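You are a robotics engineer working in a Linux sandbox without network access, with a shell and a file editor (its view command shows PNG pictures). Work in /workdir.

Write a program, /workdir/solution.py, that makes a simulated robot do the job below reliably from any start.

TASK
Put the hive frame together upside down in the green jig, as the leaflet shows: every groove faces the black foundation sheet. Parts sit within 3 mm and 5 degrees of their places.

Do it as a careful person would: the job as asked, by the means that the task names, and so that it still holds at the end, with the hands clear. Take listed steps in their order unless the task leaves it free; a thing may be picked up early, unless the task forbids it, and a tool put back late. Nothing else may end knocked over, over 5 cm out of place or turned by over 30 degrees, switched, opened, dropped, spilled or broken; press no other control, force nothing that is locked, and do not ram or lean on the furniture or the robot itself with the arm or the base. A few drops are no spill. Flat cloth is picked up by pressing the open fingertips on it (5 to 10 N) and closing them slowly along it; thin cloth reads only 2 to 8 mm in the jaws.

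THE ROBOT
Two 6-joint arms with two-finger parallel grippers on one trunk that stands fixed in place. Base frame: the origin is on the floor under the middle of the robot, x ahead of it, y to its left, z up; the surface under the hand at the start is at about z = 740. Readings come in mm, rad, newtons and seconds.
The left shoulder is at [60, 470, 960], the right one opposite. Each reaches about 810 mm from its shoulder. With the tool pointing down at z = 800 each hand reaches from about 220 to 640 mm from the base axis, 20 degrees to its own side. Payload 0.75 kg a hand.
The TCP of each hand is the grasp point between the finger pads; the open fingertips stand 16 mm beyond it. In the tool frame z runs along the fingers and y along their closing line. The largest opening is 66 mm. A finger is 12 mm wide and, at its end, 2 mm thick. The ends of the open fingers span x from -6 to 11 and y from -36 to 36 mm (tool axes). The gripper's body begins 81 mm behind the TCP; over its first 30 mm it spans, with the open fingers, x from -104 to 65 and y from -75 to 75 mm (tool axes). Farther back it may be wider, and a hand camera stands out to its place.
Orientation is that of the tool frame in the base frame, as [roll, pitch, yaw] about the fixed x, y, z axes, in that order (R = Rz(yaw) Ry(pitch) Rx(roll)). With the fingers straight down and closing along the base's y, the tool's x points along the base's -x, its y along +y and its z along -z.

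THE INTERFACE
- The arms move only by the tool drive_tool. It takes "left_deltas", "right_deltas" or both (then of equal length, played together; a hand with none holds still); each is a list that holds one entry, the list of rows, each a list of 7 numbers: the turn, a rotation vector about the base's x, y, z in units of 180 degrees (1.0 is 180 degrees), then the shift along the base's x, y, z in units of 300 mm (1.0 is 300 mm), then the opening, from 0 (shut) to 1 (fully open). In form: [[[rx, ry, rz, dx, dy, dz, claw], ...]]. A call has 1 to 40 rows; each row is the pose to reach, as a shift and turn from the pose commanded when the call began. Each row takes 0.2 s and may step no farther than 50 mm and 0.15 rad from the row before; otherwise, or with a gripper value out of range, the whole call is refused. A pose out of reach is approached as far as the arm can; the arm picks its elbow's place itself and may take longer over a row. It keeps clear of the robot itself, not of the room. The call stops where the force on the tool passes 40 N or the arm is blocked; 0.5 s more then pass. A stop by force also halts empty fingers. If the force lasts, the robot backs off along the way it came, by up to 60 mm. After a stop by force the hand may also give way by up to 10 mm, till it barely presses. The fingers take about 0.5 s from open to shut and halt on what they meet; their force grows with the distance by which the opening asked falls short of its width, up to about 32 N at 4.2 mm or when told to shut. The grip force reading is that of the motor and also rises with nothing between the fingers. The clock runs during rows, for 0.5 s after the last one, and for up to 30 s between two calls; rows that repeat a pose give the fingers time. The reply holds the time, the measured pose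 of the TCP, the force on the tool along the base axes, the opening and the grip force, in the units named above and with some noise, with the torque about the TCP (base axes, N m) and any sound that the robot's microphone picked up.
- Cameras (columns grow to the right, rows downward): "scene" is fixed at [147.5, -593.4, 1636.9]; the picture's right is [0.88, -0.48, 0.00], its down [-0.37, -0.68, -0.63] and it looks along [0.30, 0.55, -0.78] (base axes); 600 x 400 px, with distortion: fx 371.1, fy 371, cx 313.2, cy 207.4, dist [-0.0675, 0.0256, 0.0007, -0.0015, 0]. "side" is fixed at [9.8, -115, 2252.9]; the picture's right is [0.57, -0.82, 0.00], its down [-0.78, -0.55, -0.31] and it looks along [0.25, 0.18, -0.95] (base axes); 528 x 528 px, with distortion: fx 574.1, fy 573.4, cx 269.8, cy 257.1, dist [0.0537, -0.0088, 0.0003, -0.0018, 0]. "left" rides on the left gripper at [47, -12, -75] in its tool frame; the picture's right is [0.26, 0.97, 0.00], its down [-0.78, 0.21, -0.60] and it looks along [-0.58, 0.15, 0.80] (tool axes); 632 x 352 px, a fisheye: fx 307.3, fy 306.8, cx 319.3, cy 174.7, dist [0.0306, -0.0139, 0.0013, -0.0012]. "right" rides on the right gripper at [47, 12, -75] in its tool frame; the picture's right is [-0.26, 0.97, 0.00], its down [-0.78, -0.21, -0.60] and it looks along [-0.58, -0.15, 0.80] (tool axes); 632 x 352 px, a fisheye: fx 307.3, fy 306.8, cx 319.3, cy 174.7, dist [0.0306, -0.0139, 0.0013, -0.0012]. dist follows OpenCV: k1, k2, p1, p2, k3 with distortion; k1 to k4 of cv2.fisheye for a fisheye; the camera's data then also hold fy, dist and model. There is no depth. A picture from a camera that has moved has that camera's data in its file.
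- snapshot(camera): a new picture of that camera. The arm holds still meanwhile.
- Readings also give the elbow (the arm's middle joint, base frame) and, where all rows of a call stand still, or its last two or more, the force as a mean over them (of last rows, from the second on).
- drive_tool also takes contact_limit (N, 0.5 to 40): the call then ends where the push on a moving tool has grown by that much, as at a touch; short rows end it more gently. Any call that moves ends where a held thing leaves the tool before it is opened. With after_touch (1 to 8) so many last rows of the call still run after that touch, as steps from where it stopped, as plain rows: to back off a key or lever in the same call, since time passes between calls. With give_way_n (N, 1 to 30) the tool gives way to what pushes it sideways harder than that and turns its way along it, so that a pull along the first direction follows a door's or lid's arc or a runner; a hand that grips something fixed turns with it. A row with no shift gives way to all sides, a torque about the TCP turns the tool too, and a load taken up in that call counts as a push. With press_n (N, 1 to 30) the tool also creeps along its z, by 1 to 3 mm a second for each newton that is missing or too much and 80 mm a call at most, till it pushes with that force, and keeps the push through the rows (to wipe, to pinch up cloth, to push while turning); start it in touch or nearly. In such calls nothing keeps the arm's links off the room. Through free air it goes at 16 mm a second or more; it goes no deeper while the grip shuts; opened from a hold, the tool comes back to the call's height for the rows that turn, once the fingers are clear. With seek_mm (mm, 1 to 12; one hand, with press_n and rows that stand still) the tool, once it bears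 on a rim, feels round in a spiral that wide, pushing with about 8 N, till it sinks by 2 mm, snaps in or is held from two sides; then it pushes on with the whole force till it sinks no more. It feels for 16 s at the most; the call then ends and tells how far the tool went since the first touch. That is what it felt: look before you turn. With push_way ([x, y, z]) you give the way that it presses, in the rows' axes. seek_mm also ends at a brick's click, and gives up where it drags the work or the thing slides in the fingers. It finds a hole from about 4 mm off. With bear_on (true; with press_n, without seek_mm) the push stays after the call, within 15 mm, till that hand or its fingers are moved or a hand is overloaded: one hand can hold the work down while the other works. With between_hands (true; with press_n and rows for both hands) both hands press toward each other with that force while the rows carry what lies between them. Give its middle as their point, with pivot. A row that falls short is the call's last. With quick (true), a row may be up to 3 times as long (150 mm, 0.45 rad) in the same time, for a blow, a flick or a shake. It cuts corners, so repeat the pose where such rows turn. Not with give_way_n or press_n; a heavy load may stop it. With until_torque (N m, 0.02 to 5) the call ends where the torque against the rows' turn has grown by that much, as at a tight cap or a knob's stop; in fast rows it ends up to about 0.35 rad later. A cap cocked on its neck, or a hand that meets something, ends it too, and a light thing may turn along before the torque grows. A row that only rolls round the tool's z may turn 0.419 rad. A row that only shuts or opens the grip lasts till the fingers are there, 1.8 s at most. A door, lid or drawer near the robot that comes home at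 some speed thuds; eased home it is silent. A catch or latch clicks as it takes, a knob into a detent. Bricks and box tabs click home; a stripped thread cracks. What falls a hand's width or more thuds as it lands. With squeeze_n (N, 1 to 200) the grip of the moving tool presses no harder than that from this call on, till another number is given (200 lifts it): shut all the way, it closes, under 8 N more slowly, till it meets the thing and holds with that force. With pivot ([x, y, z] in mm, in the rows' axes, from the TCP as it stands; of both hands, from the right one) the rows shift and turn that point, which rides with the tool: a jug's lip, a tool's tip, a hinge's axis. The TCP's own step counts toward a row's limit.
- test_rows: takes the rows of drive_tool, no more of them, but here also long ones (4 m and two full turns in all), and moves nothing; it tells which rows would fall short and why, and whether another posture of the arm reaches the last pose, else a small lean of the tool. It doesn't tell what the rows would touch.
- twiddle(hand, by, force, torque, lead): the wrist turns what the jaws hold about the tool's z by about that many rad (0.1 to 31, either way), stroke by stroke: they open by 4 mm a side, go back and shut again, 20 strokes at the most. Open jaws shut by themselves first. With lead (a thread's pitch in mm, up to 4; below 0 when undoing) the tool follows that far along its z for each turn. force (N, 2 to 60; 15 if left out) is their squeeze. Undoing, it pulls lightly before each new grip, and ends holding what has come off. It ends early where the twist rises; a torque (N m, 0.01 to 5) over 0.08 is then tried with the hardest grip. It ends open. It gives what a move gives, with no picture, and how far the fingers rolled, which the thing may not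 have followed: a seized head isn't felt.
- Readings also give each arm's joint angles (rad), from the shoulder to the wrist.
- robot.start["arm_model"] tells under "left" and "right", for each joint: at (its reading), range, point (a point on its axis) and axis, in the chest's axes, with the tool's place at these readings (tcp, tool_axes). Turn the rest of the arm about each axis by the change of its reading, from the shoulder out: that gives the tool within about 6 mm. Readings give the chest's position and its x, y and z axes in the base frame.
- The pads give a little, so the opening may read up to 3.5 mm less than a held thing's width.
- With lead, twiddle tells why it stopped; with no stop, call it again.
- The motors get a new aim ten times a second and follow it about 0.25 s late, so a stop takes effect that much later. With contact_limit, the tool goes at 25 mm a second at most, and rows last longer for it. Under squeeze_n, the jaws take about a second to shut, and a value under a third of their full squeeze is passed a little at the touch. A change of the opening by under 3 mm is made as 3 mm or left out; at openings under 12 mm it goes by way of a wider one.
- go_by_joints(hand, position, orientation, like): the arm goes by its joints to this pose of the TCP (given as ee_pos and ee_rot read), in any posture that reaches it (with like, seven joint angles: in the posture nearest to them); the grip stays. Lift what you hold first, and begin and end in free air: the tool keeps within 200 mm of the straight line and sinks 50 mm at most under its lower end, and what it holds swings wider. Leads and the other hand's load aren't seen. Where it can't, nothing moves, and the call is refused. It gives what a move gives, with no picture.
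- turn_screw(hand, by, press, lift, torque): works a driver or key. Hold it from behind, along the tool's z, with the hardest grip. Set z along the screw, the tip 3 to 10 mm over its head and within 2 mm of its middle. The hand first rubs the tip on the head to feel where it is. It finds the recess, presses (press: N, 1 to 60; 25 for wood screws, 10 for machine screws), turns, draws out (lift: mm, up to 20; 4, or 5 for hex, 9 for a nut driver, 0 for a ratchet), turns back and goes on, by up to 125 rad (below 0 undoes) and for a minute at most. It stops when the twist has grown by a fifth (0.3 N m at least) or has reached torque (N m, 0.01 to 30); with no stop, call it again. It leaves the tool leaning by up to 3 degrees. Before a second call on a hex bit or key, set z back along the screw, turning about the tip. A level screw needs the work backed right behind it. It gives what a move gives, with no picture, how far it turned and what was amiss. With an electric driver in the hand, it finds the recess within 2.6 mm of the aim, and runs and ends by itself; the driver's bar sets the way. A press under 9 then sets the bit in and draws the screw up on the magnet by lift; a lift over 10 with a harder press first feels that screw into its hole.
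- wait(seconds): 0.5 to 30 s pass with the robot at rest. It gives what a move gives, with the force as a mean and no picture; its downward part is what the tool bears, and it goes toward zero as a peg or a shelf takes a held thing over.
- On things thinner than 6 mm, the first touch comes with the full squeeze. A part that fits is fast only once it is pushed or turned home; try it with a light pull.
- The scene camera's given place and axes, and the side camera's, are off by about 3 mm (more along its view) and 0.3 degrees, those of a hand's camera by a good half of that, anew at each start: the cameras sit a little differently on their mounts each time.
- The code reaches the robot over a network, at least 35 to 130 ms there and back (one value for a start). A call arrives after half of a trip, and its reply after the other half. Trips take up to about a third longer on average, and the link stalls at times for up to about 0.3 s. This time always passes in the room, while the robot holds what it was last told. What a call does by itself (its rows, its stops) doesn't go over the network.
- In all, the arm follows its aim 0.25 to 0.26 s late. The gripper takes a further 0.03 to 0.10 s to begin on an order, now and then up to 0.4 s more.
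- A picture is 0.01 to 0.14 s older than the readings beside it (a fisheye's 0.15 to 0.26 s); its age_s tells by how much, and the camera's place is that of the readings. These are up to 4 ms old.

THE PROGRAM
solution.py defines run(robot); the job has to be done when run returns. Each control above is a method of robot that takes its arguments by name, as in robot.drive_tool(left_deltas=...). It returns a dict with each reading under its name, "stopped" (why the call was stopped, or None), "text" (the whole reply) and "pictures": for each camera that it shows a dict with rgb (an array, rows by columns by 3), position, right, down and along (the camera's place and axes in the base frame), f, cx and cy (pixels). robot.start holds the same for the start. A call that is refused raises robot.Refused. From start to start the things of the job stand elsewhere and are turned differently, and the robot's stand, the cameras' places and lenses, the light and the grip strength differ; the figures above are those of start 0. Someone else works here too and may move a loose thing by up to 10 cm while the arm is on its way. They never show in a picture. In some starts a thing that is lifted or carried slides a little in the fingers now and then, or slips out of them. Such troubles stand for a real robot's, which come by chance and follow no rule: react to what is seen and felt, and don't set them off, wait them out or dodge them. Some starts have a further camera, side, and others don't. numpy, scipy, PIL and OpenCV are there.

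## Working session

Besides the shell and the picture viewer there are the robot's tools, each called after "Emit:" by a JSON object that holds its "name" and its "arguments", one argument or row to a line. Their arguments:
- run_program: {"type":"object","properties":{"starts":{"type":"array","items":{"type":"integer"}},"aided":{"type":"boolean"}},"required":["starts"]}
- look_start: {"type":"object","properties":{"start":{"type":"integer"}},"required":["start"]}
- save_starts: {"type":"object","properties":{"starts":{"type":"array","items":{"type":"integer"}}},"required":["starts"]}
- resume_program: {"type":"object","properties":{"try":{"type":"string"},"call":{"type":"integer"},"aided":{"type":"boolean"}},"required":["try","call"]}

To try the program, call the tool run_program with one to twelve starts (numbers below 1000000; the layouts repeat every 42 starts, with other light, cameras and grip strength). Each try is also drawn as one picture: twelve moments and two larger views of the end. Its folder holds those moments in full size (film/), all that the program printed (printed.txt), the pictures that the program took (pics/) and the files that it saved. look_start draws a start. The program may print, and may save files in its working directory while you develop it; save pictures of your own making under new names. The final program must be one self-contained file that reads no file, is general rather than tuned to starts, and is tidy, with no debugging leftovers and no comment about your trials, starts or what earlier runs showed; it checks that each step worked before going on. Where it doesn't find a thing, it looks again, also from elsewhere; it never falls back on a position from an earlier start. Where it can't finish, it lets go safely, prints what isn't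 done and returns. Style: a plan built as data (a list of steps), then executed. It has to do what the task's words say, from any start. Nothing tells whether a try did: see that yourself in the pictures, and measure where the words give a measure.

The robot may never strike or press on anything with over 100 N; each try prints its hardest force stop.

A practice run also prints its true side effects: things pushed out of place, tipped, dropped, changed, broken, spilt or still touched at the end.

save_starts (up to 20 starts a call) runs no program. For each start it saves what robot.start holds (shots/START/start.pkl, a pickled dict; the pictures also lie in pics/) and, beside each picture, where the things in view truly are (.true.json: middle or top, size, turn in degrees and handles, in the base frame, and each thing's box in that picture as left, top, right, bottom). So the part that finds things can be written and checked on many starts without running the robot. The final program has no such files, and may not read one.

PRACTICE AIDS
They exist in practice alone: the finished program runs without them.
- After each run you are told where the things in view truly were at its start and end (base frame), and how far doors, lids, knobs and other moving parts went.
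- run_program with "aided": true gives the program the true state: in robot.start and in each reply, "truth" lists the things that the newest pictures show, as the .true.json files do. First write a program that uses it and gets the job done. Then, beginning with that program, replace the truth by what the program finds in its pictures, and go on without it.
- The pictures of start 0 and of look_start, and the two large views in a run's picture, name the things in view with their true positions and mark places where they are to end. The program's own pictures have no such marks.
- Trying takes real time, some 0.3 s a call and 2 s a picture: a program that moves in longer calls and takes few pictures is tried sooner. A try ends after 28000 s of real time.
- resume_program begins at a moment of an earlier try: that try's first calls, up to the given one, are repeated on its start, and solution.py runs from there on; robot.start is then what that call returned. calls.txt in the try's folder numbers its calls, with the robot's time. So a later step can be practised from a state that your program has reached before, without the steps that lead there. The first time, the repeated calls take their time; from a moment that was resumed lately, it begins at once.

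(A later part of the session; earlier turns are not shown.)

```bash
cd /workdir; cat src/e_plan.py src/f_robot.py
```

```text
# ---------------------------------------------------------------------------------------------------------------------
# Searching for paths, grasps, hand-overs and views. Joint angles here are true ones, not readings.

JOINT_WEIGHT = np.array([1.0, 1.0, 0.8, 0.4, 0.4, 0.25])
STAND_OFF, LEAD_IN, PATH_GAP = 50.0, 16.0, 18.0
HAND_OVER_COST, DROP_COST = 1.2, 0.035


def travel(a, b):
    return norm((a - b) * JOINT_WEIGHT)


def joint_line(hand, a, b, step):
    """Evenly spaced postures after a up to b, such that the tool moves by about `step` from one to the next."""
    T = forward(hand, np.linspace(a, b, 9))
    moves = untwist(inv(T[:-1]) @ T[1:])
    count = 8 * max(norm(moves[:, 3:]).max(), 260 * norm(moves[:, :3]).max()) / step
    return np.linspace(a, b, int(count) + 2)[1:]


def find_path(hand, start, goal, on_tool, solids, others, rng):
    """Postures to pass on the way to the goal, clear of the solids and the other balls; None if there is no way."""
    def clearance(q):
        balls = arm_balls(hand, q, on_tool)
        return balls[..., :3], np.minimum(gaps(balls, solids), ball_gaps(balls, others) - 10)

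    ends, end_gaps = clearance(np.array([start, goal]))

    def is_free(a, b):
        centres, gap = clearance(joint_line(hand, a, b, 16))
        allowed = (end_gaps[:, None] - 1.5 + 0.2 * norm(centres - ends[:, None])).min(0)
        return (gap >= np.minimum(allowed, PATH_GAP)).all()

    if is_free(start, goal):
        return [goal]
    vias = []
    for T in forward(hand, np.array([start, goal])):
        inward = unit((shoulder(hand) - T[:3, 3]) * [1, 1, 0])
        shifts = [up * UP + back * inward for up in (0, 40, 110, 190) for back in (0, 50, 130)][1:]
        vias += [inverse(hand, pose(shifts) @ T), inverse(hand, T @ lift([-50, -120]))]
    mixed = start + (goal - start) * rng.uniform(0, 1, (40, 6))
    mixed += rng.normal(size=(40, 6)) * [0.3, 0.25, 0.3, 0.3, 0.3, 0.3] + [0, -0.35, 0.1, 0, 0, 0]
    vias = np.vstack(vias + [mixed])
    vias = vias[np.isfinite(strain(vias))]
    nodes = np.vstack([start, goal, vias[clearance(vias)[1].min(1) > 6]])
    lengths, checked = travel(nodes[:, None], nodes) + 0.15, set()
    for _ in range(250):
        distances, before = dijkstra(lengths, indices=1, return_predecessors=True)
        if not np.isfinite(distances[0]):
            break
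        route = [0]
        while route[-1] != 1:
            route.append(before[route[-1]])
        for i, j in zip(route, route[1:]):
            if (i, j) not in checked and not is_free(nodes[i], nodes[j]):
                lengths[i, j] = lengths[j, i] = np.inf
                break
            checked.add((i, j))
        else:
            return list(nodes[route[1:]])
    return None


def stroke_cost(hand, stops, widths, solids):
    """What it costs to pass stacks of tool poses (stop, candidate) with the fingers just open around the widths."""
    q = inverse(hand, stops)
    strains = strain(q)
    cost = (strains.max(0) + strains.mean(0)) / 2
    cost[np.abs(np.diff(q, axis=0)).max((0, 2)) > 0.9] = np.inf
    for width in np.unique(widths):
        on_tool = gripper_balls(width + FINGER_ROOM)
        bulky = np.arange(len(on_tool) + 8) >= len(on_tool) - len(BODY_BALLS)
        tightest = np.full(len(cost), 40.0)
        for stop in q:
            some = np.isfinite(cost) & (widths == width) & (tightest > 0)
            gap = gaps(arm_balls(hand, stop[some], on_tool), solids) - np.where(bulky, 5, 1)
            tightest[some] = np.minimum(tightest[some], gap.min(1))
        cost += np.where(tightest > 0, np.clip(1 - tightest / 7, 0, 1) ** 2, np.inf)
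    return cost


def grasp_stops(tools, rise):
    """Backed off, at the part, and raised with it."""
    return np.stack([tools @ lift(-STAND_OFF), tools @ lift(-0.4 * STAND_OFF), tools]
                    + [lift(rise * share) @ tools for share in (0.25, 0.6, 1)])


def placing_costs(hand, kind, seat, grasps, solids):
    """For each grasp: the cost of the best way to seat the part, with its symmetry's index and its drop."""
    best = np.full((len(grasps.cost), 3), np.inf)
    for drop in kind.drops:
        for k, symmetry in enumerate(kind.symmetries):
            some = np.flatnonzero(best[:, 0] > DROP_COST * drop + 0.3)
            stops = grasp_stops(lift(drop) @ seat @ symmetry @ grasps.tool[some], kind.gates[0] + LEAD_IN - drop)
            cost = stroke_cost(hand, stops, grasps.width[some], solids) + DROP_COST * drop
            better = cost < best[some, 0]
            best[some[better], 0], best[some[better], 1:] = cost[better], (k, drop)
    return best.T


def varied_best(grasps, cost, count=70):
    """The cheapest grasps, leaving out those that are much like a cheaper one; the given cost is added to theirs."""
    total = grasps.cost + cost
    order = np.argsort(total)[:np.isfinite(total).sum()]
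    tools = grasps.tool[order]
    key = np.round(np.hstack([tools[:, :3, 3] / 18, tools[:, :3, Z] * 2.5, tools[:, :3, X] * 0.7])) + 0.0
    order = order[np.sort(np.unique(key, axis=0, return_index=True)[1])[:count]]
    return Grasps(grasps.tool[order], grasps.width[order], total[order])


def gripper_gap(giver, taker):
    """How near two grippers on one part come while one arrives and the other leaves."""
    balls = [moved(g.tool @ lift([0, -22, -STAND_OFF]), gripper_balls(g.width + FINGER_ROOM)) for g in (giver, taker)]
    return min(ball_gaps(balls[0], balls[1][0]).min(), ball_gaps(balls[1][1:], balls[0][0]).min())


def find_meeting(hand, giver, taker, shape, now, solids, rng):
    """A pose for the part at which the other hand can take it over, with its cost; None if there is none."""
    count = 2500
    turns = Rotation.random(count, random_state=rng).as_matrix()
    middles = rng.uniform((330, -130, 900), (470, 130, 1100), (count, 3))
    T = pose(middles, turns) @ pose(-shape.middle)
    cost, postures = 0.002 * (middles[:, Z] - 900), []
    for name, grasp in ((hand, giver), (OTHER[hand], taker)):
        tools = T @ grasp.tool
        q = inverse(name, np.stack([tools, tools @ lift(-STAND_OFF)]))
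        twisting = np.abs((np.cross(middles - tools[:, :3, 3], UP) * tools[:, :3, Y]).sum(1))
        cost += strain(q).sum(0) + 0.25 * travel(q[0], now[name]) + 0.006 * twisting
        cost[np.abs(q[0] - q[1]).max(1) > 0.7] = np.inf
        postures.append((name, q, gripper_balls(FULL_OPENING)))
    for k in np.argsort(cost)[:min(25, np.isfinite(cost).sum())]:
        a, b = (arm_balls(name, q[:, k], on_tool) for name, q, on_tool in postures)
        part = moved(T[k], part_balls(shape))
        apart = min(ball_gaps(a[:, -8:], b).min(), ball_gaps(b[:, -8:], a).min())
        if apart > 20 and min(gaps(balls, solids).min() for balls in (a, b, part)) > 25:
            return cost[k], T[k]
    return None


def find_hand_over(hand, givers, takers, shape, now, solids, rng):
    """The cheapest (cost, giver, taker, pose of the part) among the grasps of this hand and of the other."""
    facing = givers.tool[:, :3, Z] @ takers.tool[:, :3, Z].T
    costs = givers.cost[:, None] + takers.cost + HAND_OVER_COST + 0.8 * np.maximum(facing, 0)
    best, meetings = (np.inf, None, None, None), 0
    for i, j in zip(*np.unravel_index(np.argsort(costs, axis=None)[:2500], costs.shape)):
        if costs[i, j] > best[0] - 0.2 or meetings == 14:
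            break
        giver, taker = pick_out(givers, i), pick_out(takers, j)
        gap = gripper_gap(giver, taker)
        cost = costs[i, j] + 0.05 * max(0, 26 - gap)
        if gap > 12 and cost < best[0] - 0.1:
            meetings += 1
            meeting = find_meeting(hand, giver, taker, shape, now, solids, rng)
            if meeting and cost + 0.3 * meeting[0] < best[0]:
                best = (cost + 0.3 * meeting[0], giver, taker, meeting[1])
    return best


def part_balls(shape):
    points = shape.grid(24)
    return np.column_stack([points, np.full(len(points), 2.0)])


Sight = namedtuple("Sight", "points doubts distance facing", defaults=((120, 280), None))


def doubts_after(sight, eyes, seen):
    """The covariances of the sight's points after a picture from each of the eyes."""
    lines = sight.points - eyes[:, None]
    across = np.eye(3) - unit(lines)[..., None] * unit(lines)[..., None, :]
    sharpness = seen / (0.1 + 0.0014 * norm(lines)) ** 2
    return np.linalg.inv(np.linalg.inv(sight.doubts + 1e-3 * np.eye(3)) + across * sharpness[..., None, None])


def doubt_size(doubts):
    """Root mean square deviation; height counts less."""
    return np.sqrt((np.diagonal(doubts, axis1=-2, axis2=-1) @ [1, 1, 0.25]).mean(-1))


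def rank_views(hand, lens, mount, sight, now, solids, blockers, keep_off, rng):
    """Postures, best first, from which the hand's camera tells most about the sight's points."""
    count, on_tool = 3000, gripper_balls(FULL_OPENING)
    fingers = moved(inv(mount), finger_balls(FULL_OPENING))
    aims = lens.rays(rng.uniform(lens.size * [0.3, 0.15], lens.size * [0.7, 0.8], (400, 2)))
    aims = aims[~behind_balls(aims * 200, fingers, 9)]
    aims = aims[rng.integers(len(aims), size=count)]
    targets = sight.points[rng.integers(len(sight.points), size=count)]
    targets += rng.integers(2, size=(count, 1)) * (sight.points.mean(0) - targets)
    back = unit(rng.normal(size=(count, 3)))
    back[:, Z] = np.abs(back[:, Z]) + 0.1
    eyes = targets + unit(back) * rng.uniform(*sight.distance, (count, 1))
    turns = frame_along(-back, rng.normal(size=(count, 3))) @ frame_along(aims, [1, 0, 0]).transpose(0, 2, 1)
    q = np.vstack([now, inverse(hand, pose(eyes, turns) @ inv(mount))])
    q = q[np.isfinite(strain(q))]
    cameras = forward(hand, q) @ mount
    eyes, local = cameras[:, :3, 3], apply(inv(cameras), sight.points)
    seen = lens.shows(lens.project(local), 25) & (local[..., Z] > 20) & ~behind_balls(local, fingers, 6)
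    seen &= ~behind_balls(local, moved(inv(cameras), blockers), 4)
    seen &= ~behind_boxes(eyes, sight.points, [solid for solid in solids if solid is not UNSEEN])
    if sight.facing is not None:
        seen &= np.abs(unit(sight.points - eyes[:, None]) @ sight.facing) > 0.55
    after = doubts_after(sight, eyes, seen)
    cost = np.log(doubt_size(after)) + 0.08 * travel(q, now) + 0.1 * strain(q) + np.where(seen.any(1), 0, np.inf)
    order = np.argsort(cost)[:min(200, np.isfinite(cost).sum())]
    balls = arm_balls(hand, q[order], on_tool)
    order = order[(gaps(balls, solids).min(1) > 22) & (ball_gaps(balls, keep_off).min(1) > 32)]
    return list(zip(q[order], after[order]))


# ---------------------------------------------------------------------------------------------------------------------
# Driving the soft arms

class Arm:
    """Turns wanted joint readings into rows, leading each joint by its sag and by the play that its friction leaves."""

    PLAY = np.array([0.0045, 0.012, 0.008, 0.002, 0.002, 0.002])
    SAG = np.array([0, 0.0105, 0.0065, 0.02, 0.02, 0])

    def __init__(self, hand):
        self.hand = hand
        self.command, self.in_step = None, False
        self.way, self.trim = np.zeros(6), np.zeros(6)
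        self.asked = self.opening = FULL_OPENING

    def lead(self, q):
        return self.way * self.PLAY + self.trim - self.SAG * gravity_lever(self.hand, q)

    def commands(self, now, path):
        """The commands for a path of readings; each joint's play is taken up before it has to move."""
        commands = []
        for q in path:
            way = np.where(np.abs(q - now) > 0.001, np.sign(q - now), self.way)
            turned, self.way = (way != self.way)[:3].any(), way
            if turned and not commands:
                commands.append(now + self.lead(now))
            commands.append(q + self.lead(q))
            now = q
        return np.maximum(commands, [-9, -9, STRAIGHT_ELBOW + 0.12, -9, -9, -9])

    def calls(self, commands):
        """The rows for the commands, call by call, each with the command that it ends at."""
        steps = []
        for a, b in zip([self.command, *commands], commands):
            steps += list(joint_line(self.hand, a, b, 37))
        for first in range(0, len(steps), 40):
            origin, T = forward(self.hand, self.command), forward(self.hand, np.array(steps[first:first + 40]))
            turns = Rotation.from_matrix(T[:, :3, :3] @ origin[:3, :3].T).as_rotvec() / np.pi
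            rows = np.column_stack([turns, (T - origin)[:, :3, 3] / 300, np.full(len(T), self.asked / FULL_OPENING)])
            self.command = steps[first:first + 40][-1]
            yield rows.tolist()


def tool_reading(reply, hand):
    return pose(reply[hand + "_ee_pos"], Rotation.from_euler("xyz", reply[hand + "_ee_rot"]).as_matrix())


class Cell:
    """The robot with what it knows of its work place: moving, looking and gripping."""

    def __init__(self, robot):
        self.robot, self.rng = robot, np.random.default_rng(0)
        pictures = robot.start["pictures"]
        self.fixed_cameras = [name for name in pictures if name not in HANDS]
        self.belief = Belief(list(SHAPES) + [(name, "camera") for name in pictures])
        self.arms = {hand: Arm(hand) for hand in HANDS}
        self.lenses = {name: Lens(data) for name, data in pictures.items()}
        self.mounts, self.greys = {}, {}
        self.known, self.held, self.grooves = [], {}, {}
        self.surveyed, self.reserved = False, {}
        self.read(robot.start)
        for name, data in pictures.items():
            if name in HANDS:
                self.mounts[name] = inv(tool_reading(robot.start, name)) @ camera_pose(data)
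                self.belief.reset((name, "camera"), self.mounts[name], spread(0.003, (1.2, 1.2, 1.8)), name)
            else:
                self.belief.reset((name, "camera"), camera_pose(data), spread(0.005, (3, 3, 6)))

    def read(self, reply):
        for hand, arm in self.arms.items():
            self.belief.set_joints(hand, inverse(hand, tool_reading(reply, hand)))
            arm.opening = reply[hand + "_opening"]

    # The model of the room

    def solids(self, *left_out):
        things = [(self.belief.pose(name), SHAPES[name].boxes) for name in self.known if name not in left_out]
        return [FURNITURE] + things + ([] if self.surveyed else [UNSEEN])

    def balls(self, hand):
        return arm_balls(hand, self.belief.true_joints(hand), gripper_balls(self.arms[hand].opening))

    def load(self, hand):
        """The balls of the gripper and of what it holds."""
        balls = gripper_balls(max(self.arms[hand].opening, self.arms[hand].asked))
        if hand not in self.held:
            return balls
        return np.vstack([balls, moved(self.in_hand(hand), part_balls(SHAPES[self.held[hand]]))])

    def in_hand(self, hand):
        return self.belief.relative(hand, self.held[hand])[0]

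    # Moving

    def drive(self, hand, commands):
        """Send commands; False if the arm was stopped on the way."""
        arm, arrived = self.arms[hand], True
        for rows in arm.calls(commands):
            reply = self.robot.drive_tool(**{hand + "_deltas": [rows]})
            self.read(reply)
            if reply["stopped"] or "out of reach" in reply["text"]:
                arm.command, arm.in_step, arrived = self.belief.joints[hand], False, False
                arm.way, arm.trim = np.zeros(6), np.zeros(6)
                break
        for holder, part in list(self.held.items()):
            if self.arms[holder].opening < 0.3 * KINDS[part].grasps.width.min():
                del self.held[holder]
                self.forget(part)
                raise Setback(f"the {part} left the {holder} hand")
        return arrived

    def follow(self, hand, path, learn=1.0):
        """Pass true joint angles. What the arm is off by in the end goes into its trim."""
        arm, path = self.arms[hand], np.array(path)
        readings = path - self.belief.joint_error(hand, path)
        if not self.drive(hand, arm.commands(self.belief.joints[hand], [*readings, readings[-1]])):
            raise Setback(f"the {hand} arm was stopped")
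        arm.trim = np.clip(arm.trim + learn * (readings[-1] - self.belief.joints[hand]), -0.025, 0.025)

    def get_in_step(self, hand):
        """Make the commanded pose a known one."""
        arm = self.arms[hand]
        if not arm.in_step:
            q = self.belief.joints[hand]
            arm.command = q + arm.lead(q)
            T = forward(hand, arm.command)
            self.read(self.robot.go_by_joints(hand=hand, position=T[:3, 3].tolist(), like=np.insert(q, 2, 0).tolist(),
                                              orientation=Rotation.from_matrix(T[:3, :3]).as_euler("xyz").tolist()))
            arm.in_step = True

    def path_to(self, hand, goal):
        return find_path(hand, self.belief.true_joints(hand), goal, self.load(hand), self.solids(self.held.get(hand)),
                         self.balls(OTHER[hand]), self.rng)

    def pass_through(self, hand, corners):
        self.get_in_step(hand)
        path = [self.belief.true_joints(hand)]
        for corner in corners:
            path += [*joint_line(hand, path[-1], corner, 26 if hand in self.held else 34), corner]
        self.arms[hand].trim *= 0.3
        self.follow(hand, path[1:], learn=0.7)

    def go(self, hand, goal):
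        """Go round all things to a posture; an idle other arm makes way."""
        other = OTHER[hand]
        crowded = ball_gaps(arm_balls(hand, goal, self.load(hand)), self.balls(other)).min() < 45
        if crowded and other not in self.held:
            self.park(other)
        corners = self.path_to(hand, goal)
        if corners is None and other not in self.held:
            self.park(other)
            corners = self.path_to(hand, goal)
        if corners is None:
            raise Setback(f"no way for the {hand} arm")
        self.pass_through(hand, corners)

    def park(self, hand):
        goal = np.array([0.35, -0.2, 1.6, 0.0, 1.4, 0.0])
        corners = self.path_to(hand, goal)
        if corners is None:
            raise Setback(f"no way back for the {hand} arm")
        self.pass_through(hand, corners)

    def slide(self, hand, T, step=10.0, learn=0.8):
        """Move the tool straight to T."""
        start = self.belief.pose(hand)
        change = untwist(inv(start) @ T)
        count = int(max(norm(change[3:]), 200 * norm(change[:3])) / step) + 1
        path = self.belief.joints_for(hand, start @ twist(np.outer(np.arange(1, count + 1) / count, change)))
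        if np.abs(np.diff(np.vstack([self.belief.true_joints(hand), path]), axis=0)).max() > 0.6:
            raise Setback(f"the {hand} arm can't move straight there")
        self.follow(hand, path, learn)

    def settle(self, hand, T, points=np.zeros((1, 3)), tolerance=0.7, weights=(1, 1, 1), tries=6):
        """Bring the tool to T until the given points on it are within the tolerance."""
        for _ in range(tries):
            if norm((apply(self.belief.pose(hand), points) - apply(T, points)) * weights).max() < tolerance:
                break
            self.slide(hand, T)

    def set_opening(self, hand, opening):
        arm = self.arms[hand]
        if opening != arm.asked:
            arm.asked = min(opening, FULL_OPENING)
            self.drive(hand, [arm.command] * 4)

    # Looking

    def snap(self, camera):
        data = self.robot.snapshot(camera=camera)["pictures"][camera]
        if camera in HANDS:
            self.belief.set_joints(camera, inverse(camera, camera_pose(data) @ inv(self.mounts[camera])))
        return self.develop(camera, data)

    def develop(self, camera, data):
        T = self.belief.pose((camera, "camera"))
        balls = [moved(self.belief.pose(hand), finger_balls(self.arms[hand].opening)) if hand == camera
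                 else self.balls(hand) for hand in HANDS]
        picture = Picture(data, T, moved(inv(T), np.vstack(balls)), self.greys.get(camera))
        self.greys[camera] = picture.grey
        return picture

    def scene(self, camera, left_out):
        to_camera = inv(self.belief.pose((camera, "camera")))
        return [(SHAPES[name], to_camera @ self.belief.pose(name)) for name in self.known if name != left_out]

    def slack(self, name, turn, shift):
        """A covariance for how a thing may have slid: between the pads if it is held, else on what it stands on."""
        for hand, part in self.held.items():
            if part == name:
                return spread(turn * np.array([0.15, 1, 0.15]), shift * np.array([1, 0.05, 1]), inv(self.in_hand(hand)))
        level = pose(SHAPES[name].middle, self.belief.pose(name)[:3, :3].T)
        return spread(turn * np.array([0.4, 0.4, 1]), shift * np.array([1, 1, 0.4]), level)

    def measure(self, camera, picture, name):
        """Fit one thing to a picture. True if it is there, False if it is not, None if the picture doesn't tell."""
        eye, others = (camera, "camera"), self.scene(camera, name)
        guess, covariance = self.belief.relative(eye, name)
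        slacks = [0] if name == "jig" else [0, self.slack(name, 0.04, 3), self.slack(name, 0.15, 10)]
        best = None
        for slack in slacks:
            fit = fit_shape(picture, SHAPES[name], guess, covariance + slack, others, self.rng)
            if fit is None and best is None:
                return None
            if fit and (best is None or fit.matched > best[0].matched + 0.08 or not best[2]):
                best = (fit, slack, is_sound(fit) and surprise(fit, guess, covariance + slack) < 30)
            if best[2] and best[0].matched > 0.75:
                break
        fit, slack, sound = best
        if not sound:
            return False if fit.seen > 60 and fit.filled < 0.5 else None
        self.belief.loosen(name, slack)
        self.belief.update(eye, name, fit.pose, fit.information, fit.pull, fit.noise)
        if name in KINDS and KINDS[name].groove:
            self.weigh_groove(name, groove_evidence(picture, SHAPES[name], KINDS[name].groove, fit.pose, others))
        return True

    def weigh_groove(self, name, evidence):
        """Turn the part over in the model when most pictures have its groove on the other face."""
        self.grooves[name] = self.grooves.get(name, 0) + evidence
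        if self.grooves[name] < 0:
            self.belief.shift(name, half_turn(SHAPES[name], KINDS[name].groove.along))
            self.grooves[name] *= -1

    def look(self, camera, names, picture=None):
        picture = picture or self.snap(camera)
        names = [name for name in dict.fromkeys(["jig", *names]) if name in self.known]
        return {name: self.measure(camera, picture, name) for name in names}

    def aim(self, hand, sight):
        """Put the hand's camera where it tells most about the sight; gives the doubts that should then be left."""
        self.set_opening(hand, FULL_OPENING)
        other = self.balls(OTHER[hand])
        keep_off = np.vstack([other, self.reserved.get(OTHER[hand], other)])
        mount = self.belief.relative(hand, (hand, "camera"))[0]
        now = self.belief.true_joints(hand)
        for q, after in rank_views(hand, self.lenses[hand], mount, sight, now, self.solids(), other, keep_off,
                                   self.rng)[:5]:
            corners = self.path_to(hand, q) if travel(q, now) > 0 else []
            if corners is not None:
                if corners:
                    self.pass_through(hand, corners)
                return after
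        return None

    def add(self, name, T, turn, shift):
        """Take a thing as standing at about T; turn and shift are deviations along the room's axes."""
        self.belief.reset(name, T, spread(turn, shift, pose(SHAPES[name].middle, T[:3, :3].T)))
        self.grooves.pop(name, None)
        if name not in self.known:
            self.known.append(name)

    def forget(self, name):
        if name in self.known:
            self.known.remove(name)

    # Gripping

    def grip(self, hand, part, width):
        """Shut the fingers on a part; the pads centre and align it. False if they don't find it."""
        self.set_opening(hand, 0)
        if not max(width - 4, 0.3 * width) < self.arms[hand].opening < width + 2.5:
            return False
        self.belief.hang(part, hand)
        T, middle = self.belief.relative(hand, part)[0], SHAPES[part].middle
        self.belief.loosen(part, spread((0.04, 0.015, 0.04), (0.7, 3, 0.7), inv(T)))
        normal = T[:3, np.abs(T[Y, :3]).argmax()]
        T = twist(np.r_[np.cross(normal * np.sign(normal[Y]), [0, 1, 0]), 0, 0, 0]) @ T
        T[Y, 3] -= apply(T, [middle])[0, Y]
        to_tool = adjoint(T)
        self.belief.update(hand, part, T, to_tool.T @ np.diag([1, 0, 1, 0, 0, 0] / np.float64(0.012 ** 2)
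                                                              + [0, 0, 0, 0, 1 / 0.4 ** 2, 0]) @ to_tool)
        self.held = {hand: part}
        return True
```

```bash
cd /workdir; cat src/g_job.py
```

```text
# ---------------------------------------------------------------------------------------------------------------------
# The job

END_SIDES = {"end bar A": 1, "end bar B": -1}
AREAS = {"middle": box((500, 620), (-160, -50, 60, 170), (TABLE_Z,)),
         "right": box((380, 520, 660), (-480, -380, -280, -170), (TABLE_Z,)),
         "left": box((380, 520, 660), (160, 270, 380, 490), (TABLE_Z + 50,))}


class Job(Cell):
    """The steps of the assembly."""

    def __init__(self, robot):
        super().__init__(robot)
        self.placed = []

    # Finding things

    def sweep(self, hand, area, count):
        """Pictures of an area from well above it, each with its camera's pose."""
        views, doubts = [], np.tile(400 * np.eye(3), (len(area), 1, 1))
        for _ in range(count):
            after = self.aim(hand, Sight(area, doubts, (330, 460)))
            if after is not None:
                doubts, picture = after, self.snap(hand)
                self.look(hand, [], picture)
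                views.append((picture, self.belief.pose((hand, "camera"))))
        return views

    def fixed_views(self):
        return [(self.snap(camera), self.belief.pose((camera, "camera"))) for camera in self.fixed_cameras]

    def search(self, views, members, count=1):
        known = [(SHAPES[name], self.belief.pose(name)) for name in self.known if name not in members]
        return search_table(views, [(SHAPES[name], T) for name, T in members.items()], known, count)

    def find_group(self, group, views):
        score, T = self.search(views, GROUPS[group])[0]
        if score < 0.3:
            return False
        if group == "jig" and T[Y, X] < 0:
            T = T @ pose(R=about(Z, np.pi))
        for name, local in GROUPS[group].items():
            tilt = 0.015 if name in (*END_BARS, "sheet") else 0.002
            self.add(name, T @ local, (tilt, tilt, 0.06), (15, 15, 0.3) if group == "jig" else (6, 6, 0.4))
        return True

    def find_jig(self):
        """Find the jig, and from it the first estimate of each arm's errors."""
        for _ in range(4):
            self.forget("jig")
            views = {}
            for hand in HANDS:
                self.get_in_step(hand)
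                views.update(zip([hand], self.sweep(hand, AREAS["middle"], 1)))
            views = {**dict(zip(self.fixed_cameras, self.fixed_views())), **views}
            if self.find_group("jig", list(views.values())):
                seen = {camera: self.look(camera, [], picture)["jig"] for camera, (picture, _) in views.items()}
                if all(seen.get(hand) for hand in HANDS):
                    return
        raise Setback("the jig was not found")

    def survey(self):
        """Find the rest and the rack with their parts, and the leaflet."""
        missing = ["leaflet", "rest", "rack"]
        views = []
        for _ in range(3):
            for hand in HANDS:
                views += self.sweep(hand, AREAS["middle"], 1) + self.sweep(hand, AREAS[hand], 2)
            views += self.fixed_views()
            missing = [group for group in missing if not self.find_group(group, views)]
            if not missing:
                self.surveyed = True
                return
        raise Setback("not found: " + ", ".join(missing))

    def company(self, part):
        """The things to fit along with a part: those in the jig, and those that it came with."""
        group = next(names for names in GROUPS.values() if part in names)
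        return [*self.placed, part] + [name for name in group if part not in self.held.values()]

    def key_points(self, part):
        shape = SHAPES[part]
        reach = 0.85 * (shape.high - shape.middle)
        return np.unique(shape.middle + box(*((-r, r) if r > 50 else (0,) for r in reach)), axis=0)

    def inspect(self, hand, part, accuracy):
        """Look at a part until its place relative to the hand, and the side of its groove, are clear."""
        groove, points, seen = KINDS[part].groove, self.key_points(part), False
        for _ in range(5):
            T, doubts = self.belief.pose(part), self.belief.doubt(hand, part, points)
            unsure = groove is not None and self.grooves.get(part, 0) < 0.7
            if seen and not unsure and doubt_size(doubts) < accuracy:
                break
            self.aim(hand, Sight(apply(T, points), doubts + np.eye(3), (150, 300),
                                 T[:3, :3] @ groove.facing if unsure else None))
            there = self.look(hand, self.company(part))[part]
            if there is False:
                return False
            seen = seen or there
        return bool(seen)

    def nearer_hand(self, part):
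        return min(HANDS, key=lambda hand: norm(self.belief.pose(part)[:3, 3] - shoulder(hand)))

    def locate(self, part):
        if part not in self.known or not self.inspect(self.nearer_hand(part), part, 1.5):
            self.forget(part)
            raise Setback(f"the {part} was not found")

    # Where the parts belong

    def seat(self, part, height=0.0):
        """The pose for a part at a height over its seat, in line with what it has to enter."""
        jig = self.belief.pose("jig")
        if part == "top bar":
            return jig @ lift(height)
        if part in END_BARS:
            side = END_SIDES[part]
            necks = apply(self.belief.relative("jig", "top bar")[0], [(-SLOT_X, 0, 0), (SLOT_X, 0, 0)])
            return jig @ pose((side * SLOT_X, necks[(side * necks[:, X]).argmax(), Y], height), about(Z, -side * np.pi / 2))
        z = NOTCH_Z if part == "bottom bar" else min(SHEET_Z + height, NOTCH_Z)
        left, right = (apply(self.belief.relative("jig", name)[0], [(0, 0, z)])[0] for name in END_BARS)
        turn = about(Z, np.arctan2(*(left - right)[[Y, X]]))
        return jig @ pose((*(left + right)[:2] / 2, height + (NOTCH_Z if part == "bottom bar" else SHEET_Z)), turn)

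    def mates(self, part):
        """What the part has to enter."""
        return ["jig"] if part == "top bar" else ["top bar"] if part in END_BARS else list(END_BARS)

    def offset_from(self, part, T):
        """How far the part's middle is off the pose T, along the room's axes, and by what angle it is turned."""
        middle, actual = [SHAPES[part].middle], self.belief.pose(part)
        turn = min(norm(untwist(inv(T @ symmetry) @ actual)[:3]) for symmetry in KINDS[part].symmetries)
        return (apply(actual, middle) - apply(T, middle))[0], turn

    def is_seated(self, part):
        shift, turn = self.offset_from(part, self.seat(part))
        return norm(shift) < 2.5 and turn < 0.07

    # Choosing grasps

    def rise(self, part):
        """How far a part has to be lifted to come clear."""
        balls, solids = moved(self.belief.pose(part), part_balls(SHAPES[part])), self.solids(part)
        return next((h for h in range(40, 170, 10) if gaps(moved(lift(h), balls), solids).min() > 14), 170)

    def postures(self):
        return {hand: self.belief.true_joints(hand) for hand in HANDS}

    def placing(self, hand, part, grasps):
        return placing_costs(hand, KINDS[part], self.seat(part), grasps, self.solids(part))

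    def choose_grasp(self, part):
        """The hand and grasp with which the part gets home most easily, be it by way of the other hand."""
        grasps, solids = KINDS[part].grasps, self.solids(part)
        stops = grasp_stops(self.belief.pose(part) @ grasps.tool, self.rise(part))
        picking = {hand: stroke_cost(hand, stops, grasps.width, solids) for hand in HANDS}
        placing = {hand: self.placing(hand, part, grasps)[0] for hand in HANDS}
        options = []
        for hand in HANDS:
            for onward in (placing[hand], 20):
                total = grasps.cost + picking[hand] + onward
                options.append((total.min(), hand, pick_out(grasps, total.argmin())))
        for hand in HANDS:
            givers, takers = varied_best(grasps, picking[hand]), varied_best(grasps, placing[OTHER[hand]])
            least = givers.cost.min(initial=np.inf) + takers.cost.min(initial=np.inf) + HAND_OVER_COST
            if least < min(option[0] for option in options):
                cost, giver, _, _ = find_hand_over(hand, givers, takers, SHAPES[part], self.postures(), solids, self.rng)
                options.append((cost, hand, giver))
        cost, hand, grasp = min(options, key=lambda option: option[0])
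        if not np.isfinite(cost):
            raise Setback(f"the {part} can't be gripped where it is")
        return hand, grasp

    def own_grasp(self, hand):
        return Grasps(inv(self.in_hand(hand))[None], np.array([self.arms[hand].opening + 0.6]), np.zeros(1))

    def choose_hand_over(self, hand, part, direct_cost):
        """The other hand's grasp and the pose at which to pass the part, if that is better than the direct way."""
        if direct_cost < HAND_OVER_COST + 0.5:
            return None
        grasps, own = KINDS[part].grasps, self.own_grasp(hand)
        setting = (SHAPES[part], self.postures(), self.solids(part), self.rng)
        takers = varied_best(grasps, self.placing(OTHER[hand], part, grasps)[0], 200)
        cost, _, taker, T = find_hand_over(hand, own, takers, *setting)
        if not np.isfinite(min(cost, direct_cost)):
            finals = varied_best(grasps, self.placing(hand, part, grasps)[0], 4)
            middles = varied_best(grasps, self.rng.uniform(0, 1, len(grasps.cost)), 200)
            passable = [any(gripper_gap(pick_out(middles, i), pick_out(finals, j)) > 16 for j in range(len(finals.cost)))
                        for i in range(len(middles.cost))]
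            cost, _, taker, T = find_hand_over(hand, own, pick_out(middles, np.array(passable)), *setting)
        return (taker, T) if cost < direct_cost - 0.5 else None

    # Handling a part

    def close_in(self, hand, part, grasp):
        """Bring the fingers round a part and shut them."""
        def tool(back):
            return self.belief.pose(part) @ grasp.tool @ lift(-back)

        self.set_opening(hand, FULL_OPENING)
        self.go(hand, self.belief.joints_for(hand, tool(STAND_OFF)))
        expected = tool(0)
        if self.look(hand, self.company(part))[part] is False or norm((tool(0) - expected)[:3, 3]) > 15:
            raise Setback(f"the {part} is not where it was")
        self.arms[hand].asked = min(grasp.width + FINGER_ROOM, FULL_OPENING)
        self.slide(hand, tool(STAND_OFF - 10))
        self.settle(hand, tool(24), tolerance=1.5, tries=3)
        self.settle(hand, tool(0), tolerance=1.0, tries=4)
        if not self.grip(hand, part, grasp.width):
            self.let_go(hand, grasp.width)
            raise Setback(f"the {hand} hand missed the {part}")

    def let_go(self, hand, width):
        self.set_opening(hand, width + FINGER_ROOM)
        self.slide(hand, self.belief.pose(hand) @ lift(-STAND_OFF), learn=0.5)

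    def pick(self, part):
        hand, grasp = self.choose_grasp(part)
        rise, neighbours = self.rise(part), [name for name in self.company(part) if name in self.known]
        self.close_in(hand, part, grasp)
        self.slide(hand, lift(rise) @ self.belief.pose(hand), learn=0.5)
        for name in neighbours:
            self.belief.loosen(name, self.slack(name, 0.01, 0.3 if name in self.placed else 2))
        return hand

    def hand_over(self, hand, part, taker, T):
        other, width = OTHER[hand], self.own_grasp(hand).width[0]
        self.go(hand, self.belief.joints_for(hand, T @ inv(self.in_hand(hand))))
        self.belief.loosen(part, self.slack(part, 0.04, 2))
        if not self.inspect(other, part, 1.2):
            raise Setback(f"the {part} was not seen in the {hand} hand")
        if gripper_gap(pick_out(self.own_grasp(hand), 0), taker) < 7:
            raise Setback(f"the {part} has slid too far in the {hand} hand")
        self.close_in(other, part, taker)
        self.let_go(hand, width)
        return other

    def watch(self, hand, part, accuracy, looks):
        """Let the hand look, from where it tells most, at the part's tips and at what they have to enter."""
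        tips, names = KINDS[part].tips, self.company(part)
        for count in range(looks):
            mates = self.mates(part)
            doubts = np.array([min((self.belief.doubt(mate, part, tip[None])[0] for mate in mates), key=np.trace)
                               for tip in tips])
            if count and doubt_size(doubts) < accuracy:
                break
            points = apply(self.belief.pose(part), tips)
            self.aim(hand, Sight(np.vstack([points + 15 * UP, points - 15 * UP]), np.vstack([doubts, doubts])))
            self.look(hand, names)

    def line_up(self, hand, part, height):
        """Bring the part's tips over their places, under the other hand's eye."""
        tips = KINDS[part].tips
        self.watch(OTHER[hand], part, 0.45, 4)
        for _ in range(4):
            self.settle(hand, self.seat(part, height) @ inv(self.in_hand(hand)), apply(self.in_hand(hand), tips),
                        0.6, (1, 1, 0.3))
            self.belief.loosen(part, self.slack(part, 0.003, 0.2))
            self.look(OTHER[hand], self.company(part))
            miss = apply(self.belief.pose(part), tips) - apply(self.seat(part, height), tips)
            if norm(miss * (1, 1, 0.3)).max() < 0.9:
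                break

    def lower(self, hand, part, start, end):
        """Lower the part in stages; False if it sticks."""
        for height in np.linspace(start, end, int((start - end) / 18) + 2)[1:]:
            T = self.seat(part, height) @ inv(self.in_hand(hand))
            self.slide(hand, T, step=5, learn=0.6)
            if (self.belief.pose(hand) - T)[Z, 3] > 6:
                return False
        return True

    def insert(self, hand, part, drop):
        """Line the part up at each of its gates and lower it to the drop; False if it did not get there."""
        gates = KINDS[part].gates
        self.belief.loosen(part, self.slack(part, 0.04, 2))
        for gate, below in zip(gates, (*gates[1:], drop)):
            self.line_up(hand, part, gate)
            lowered = self.lower(hand, part, gate, below)
            self.belief.loosen(part, self.slack(part, 0.015, 1))
            self.jostle()
            if not lowered:
                return False
        self.watch(OTHER[hand], part, 1.0, 2)
        tips = KINDS[part].tips
        return (apply(self.belief.pose(part), tips) - apply(self.seat(part, drop), tips))[:, Z].max() < 4

    def jostle(self):
        """Allow for the parts in the jig having been nudged."""
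        for name in self.placed:
            turn, shift = ((0.001, 0.001, 0.003), 0.3) if name == "top bar" else (0.01, 0.3)
            self.belief.loosen(name, spread(turn, shift))

    def put(self, hand, part, symmetry, drop):
        kind = KINDS[part]
        self.belief.shift(part, kind.symmetries[symmetry])

        def tool(height):
            return self.seat(part, height) @ inv(self.in_hand(hand))

        stops = grasp_stops(tool(drop), kind.gates[0] - drop)
        self.reserved = {hand: arm_balls(hand, inverse(hand, stops), self.load(hand)).reshape(-1, 4)}
        if ball_gaps(self.balls(OTHER[hand]), self.reserved[hand]).min() < 30:
            self.park(OTHER[hand])
        self.go(hand, self.belief.joints_for(hand, tool(kind.gates[0] + LEAD_IN)))
        if not self.insert(hand, part, drop):
            self.slide(hand, tool(kind.gates[0] + LEAD_IN), learn=0)
            raise Setback(f"the {part} did not go in")
        width = self.own_grasp(hand).width[0]
        self.held = {}
        self.belief.hang(part, None)
        self.belief.shift(part, inv(self.belief.pose(part)) @ self.seat(part))
        self.belief.loosen(part, spread(0.02, (1.5, 1.5, 2 + 0.5 * drop)))
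        self.let_go(hand, width)
        self.reserved = {}
        self.jostle()
        self.watch(OTHER[hand], part, 0.5, 3)

    def bring(self, part):
        """Get the part from wherever it is into its seat."""
        if not self.held:
            self.locate(part)
            self.pick(part)
        for _ in range(3):
            hand, = self.held
            (cost,), (symmetry,), (drop,) = self.placing(hand, part, self.own_grasp(hand))
            passing = self.choose_hand_over(hand, part, cost)
            if passing:
                self.hand_over(hand, part, *passing)
            elif np.isfinite(cost):
                return self.put(hand, part, int(symmetry), drop)
        raise Setback(f"no hand can take the {part} to its seat")

    def fit(self, part):
        for _ in range(6):
            try:
                self.bring(part)
                if self.is_seated(part):
                    self.placed.append(part)
                    return
            except Setback as setback:
                print(f"{part}: {setback}")
        raise Setback(f"the {part} is not in its seat")

    def stand_back(self):
        for hand in HANDS:
            self.park(hand)


PLAN = [
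    ("find the jig", Job.find_jig),
    ("find the parts", Job.survey),
    ("lay in the top bar", Job.fit, "top bar"),
    ("stand the left end bar on it", Job.fit, "end bar A"),
    ("stand the right end bar on it", Job.fit, "end bar B"),
    ("slide in the sheet", Job.fit, "sheet"),
    ("set the bottom bar on top", Job.fit, "bottom bar"),
    ("take the hands away", Job.stand_back),
]


def run(robot):
    job = Job(robot)
    for number, (_, step, *arguments) in enumerate(PLAN):
        try:
            step(job, *arguments)
        except (Setback, robot.Refused) as reason:
            print(f"Stopped: {reason}. Not done: {'; '.join(title for title, *_ in PLAN[number:])}.")
            return
    print("The frame is together.")
```

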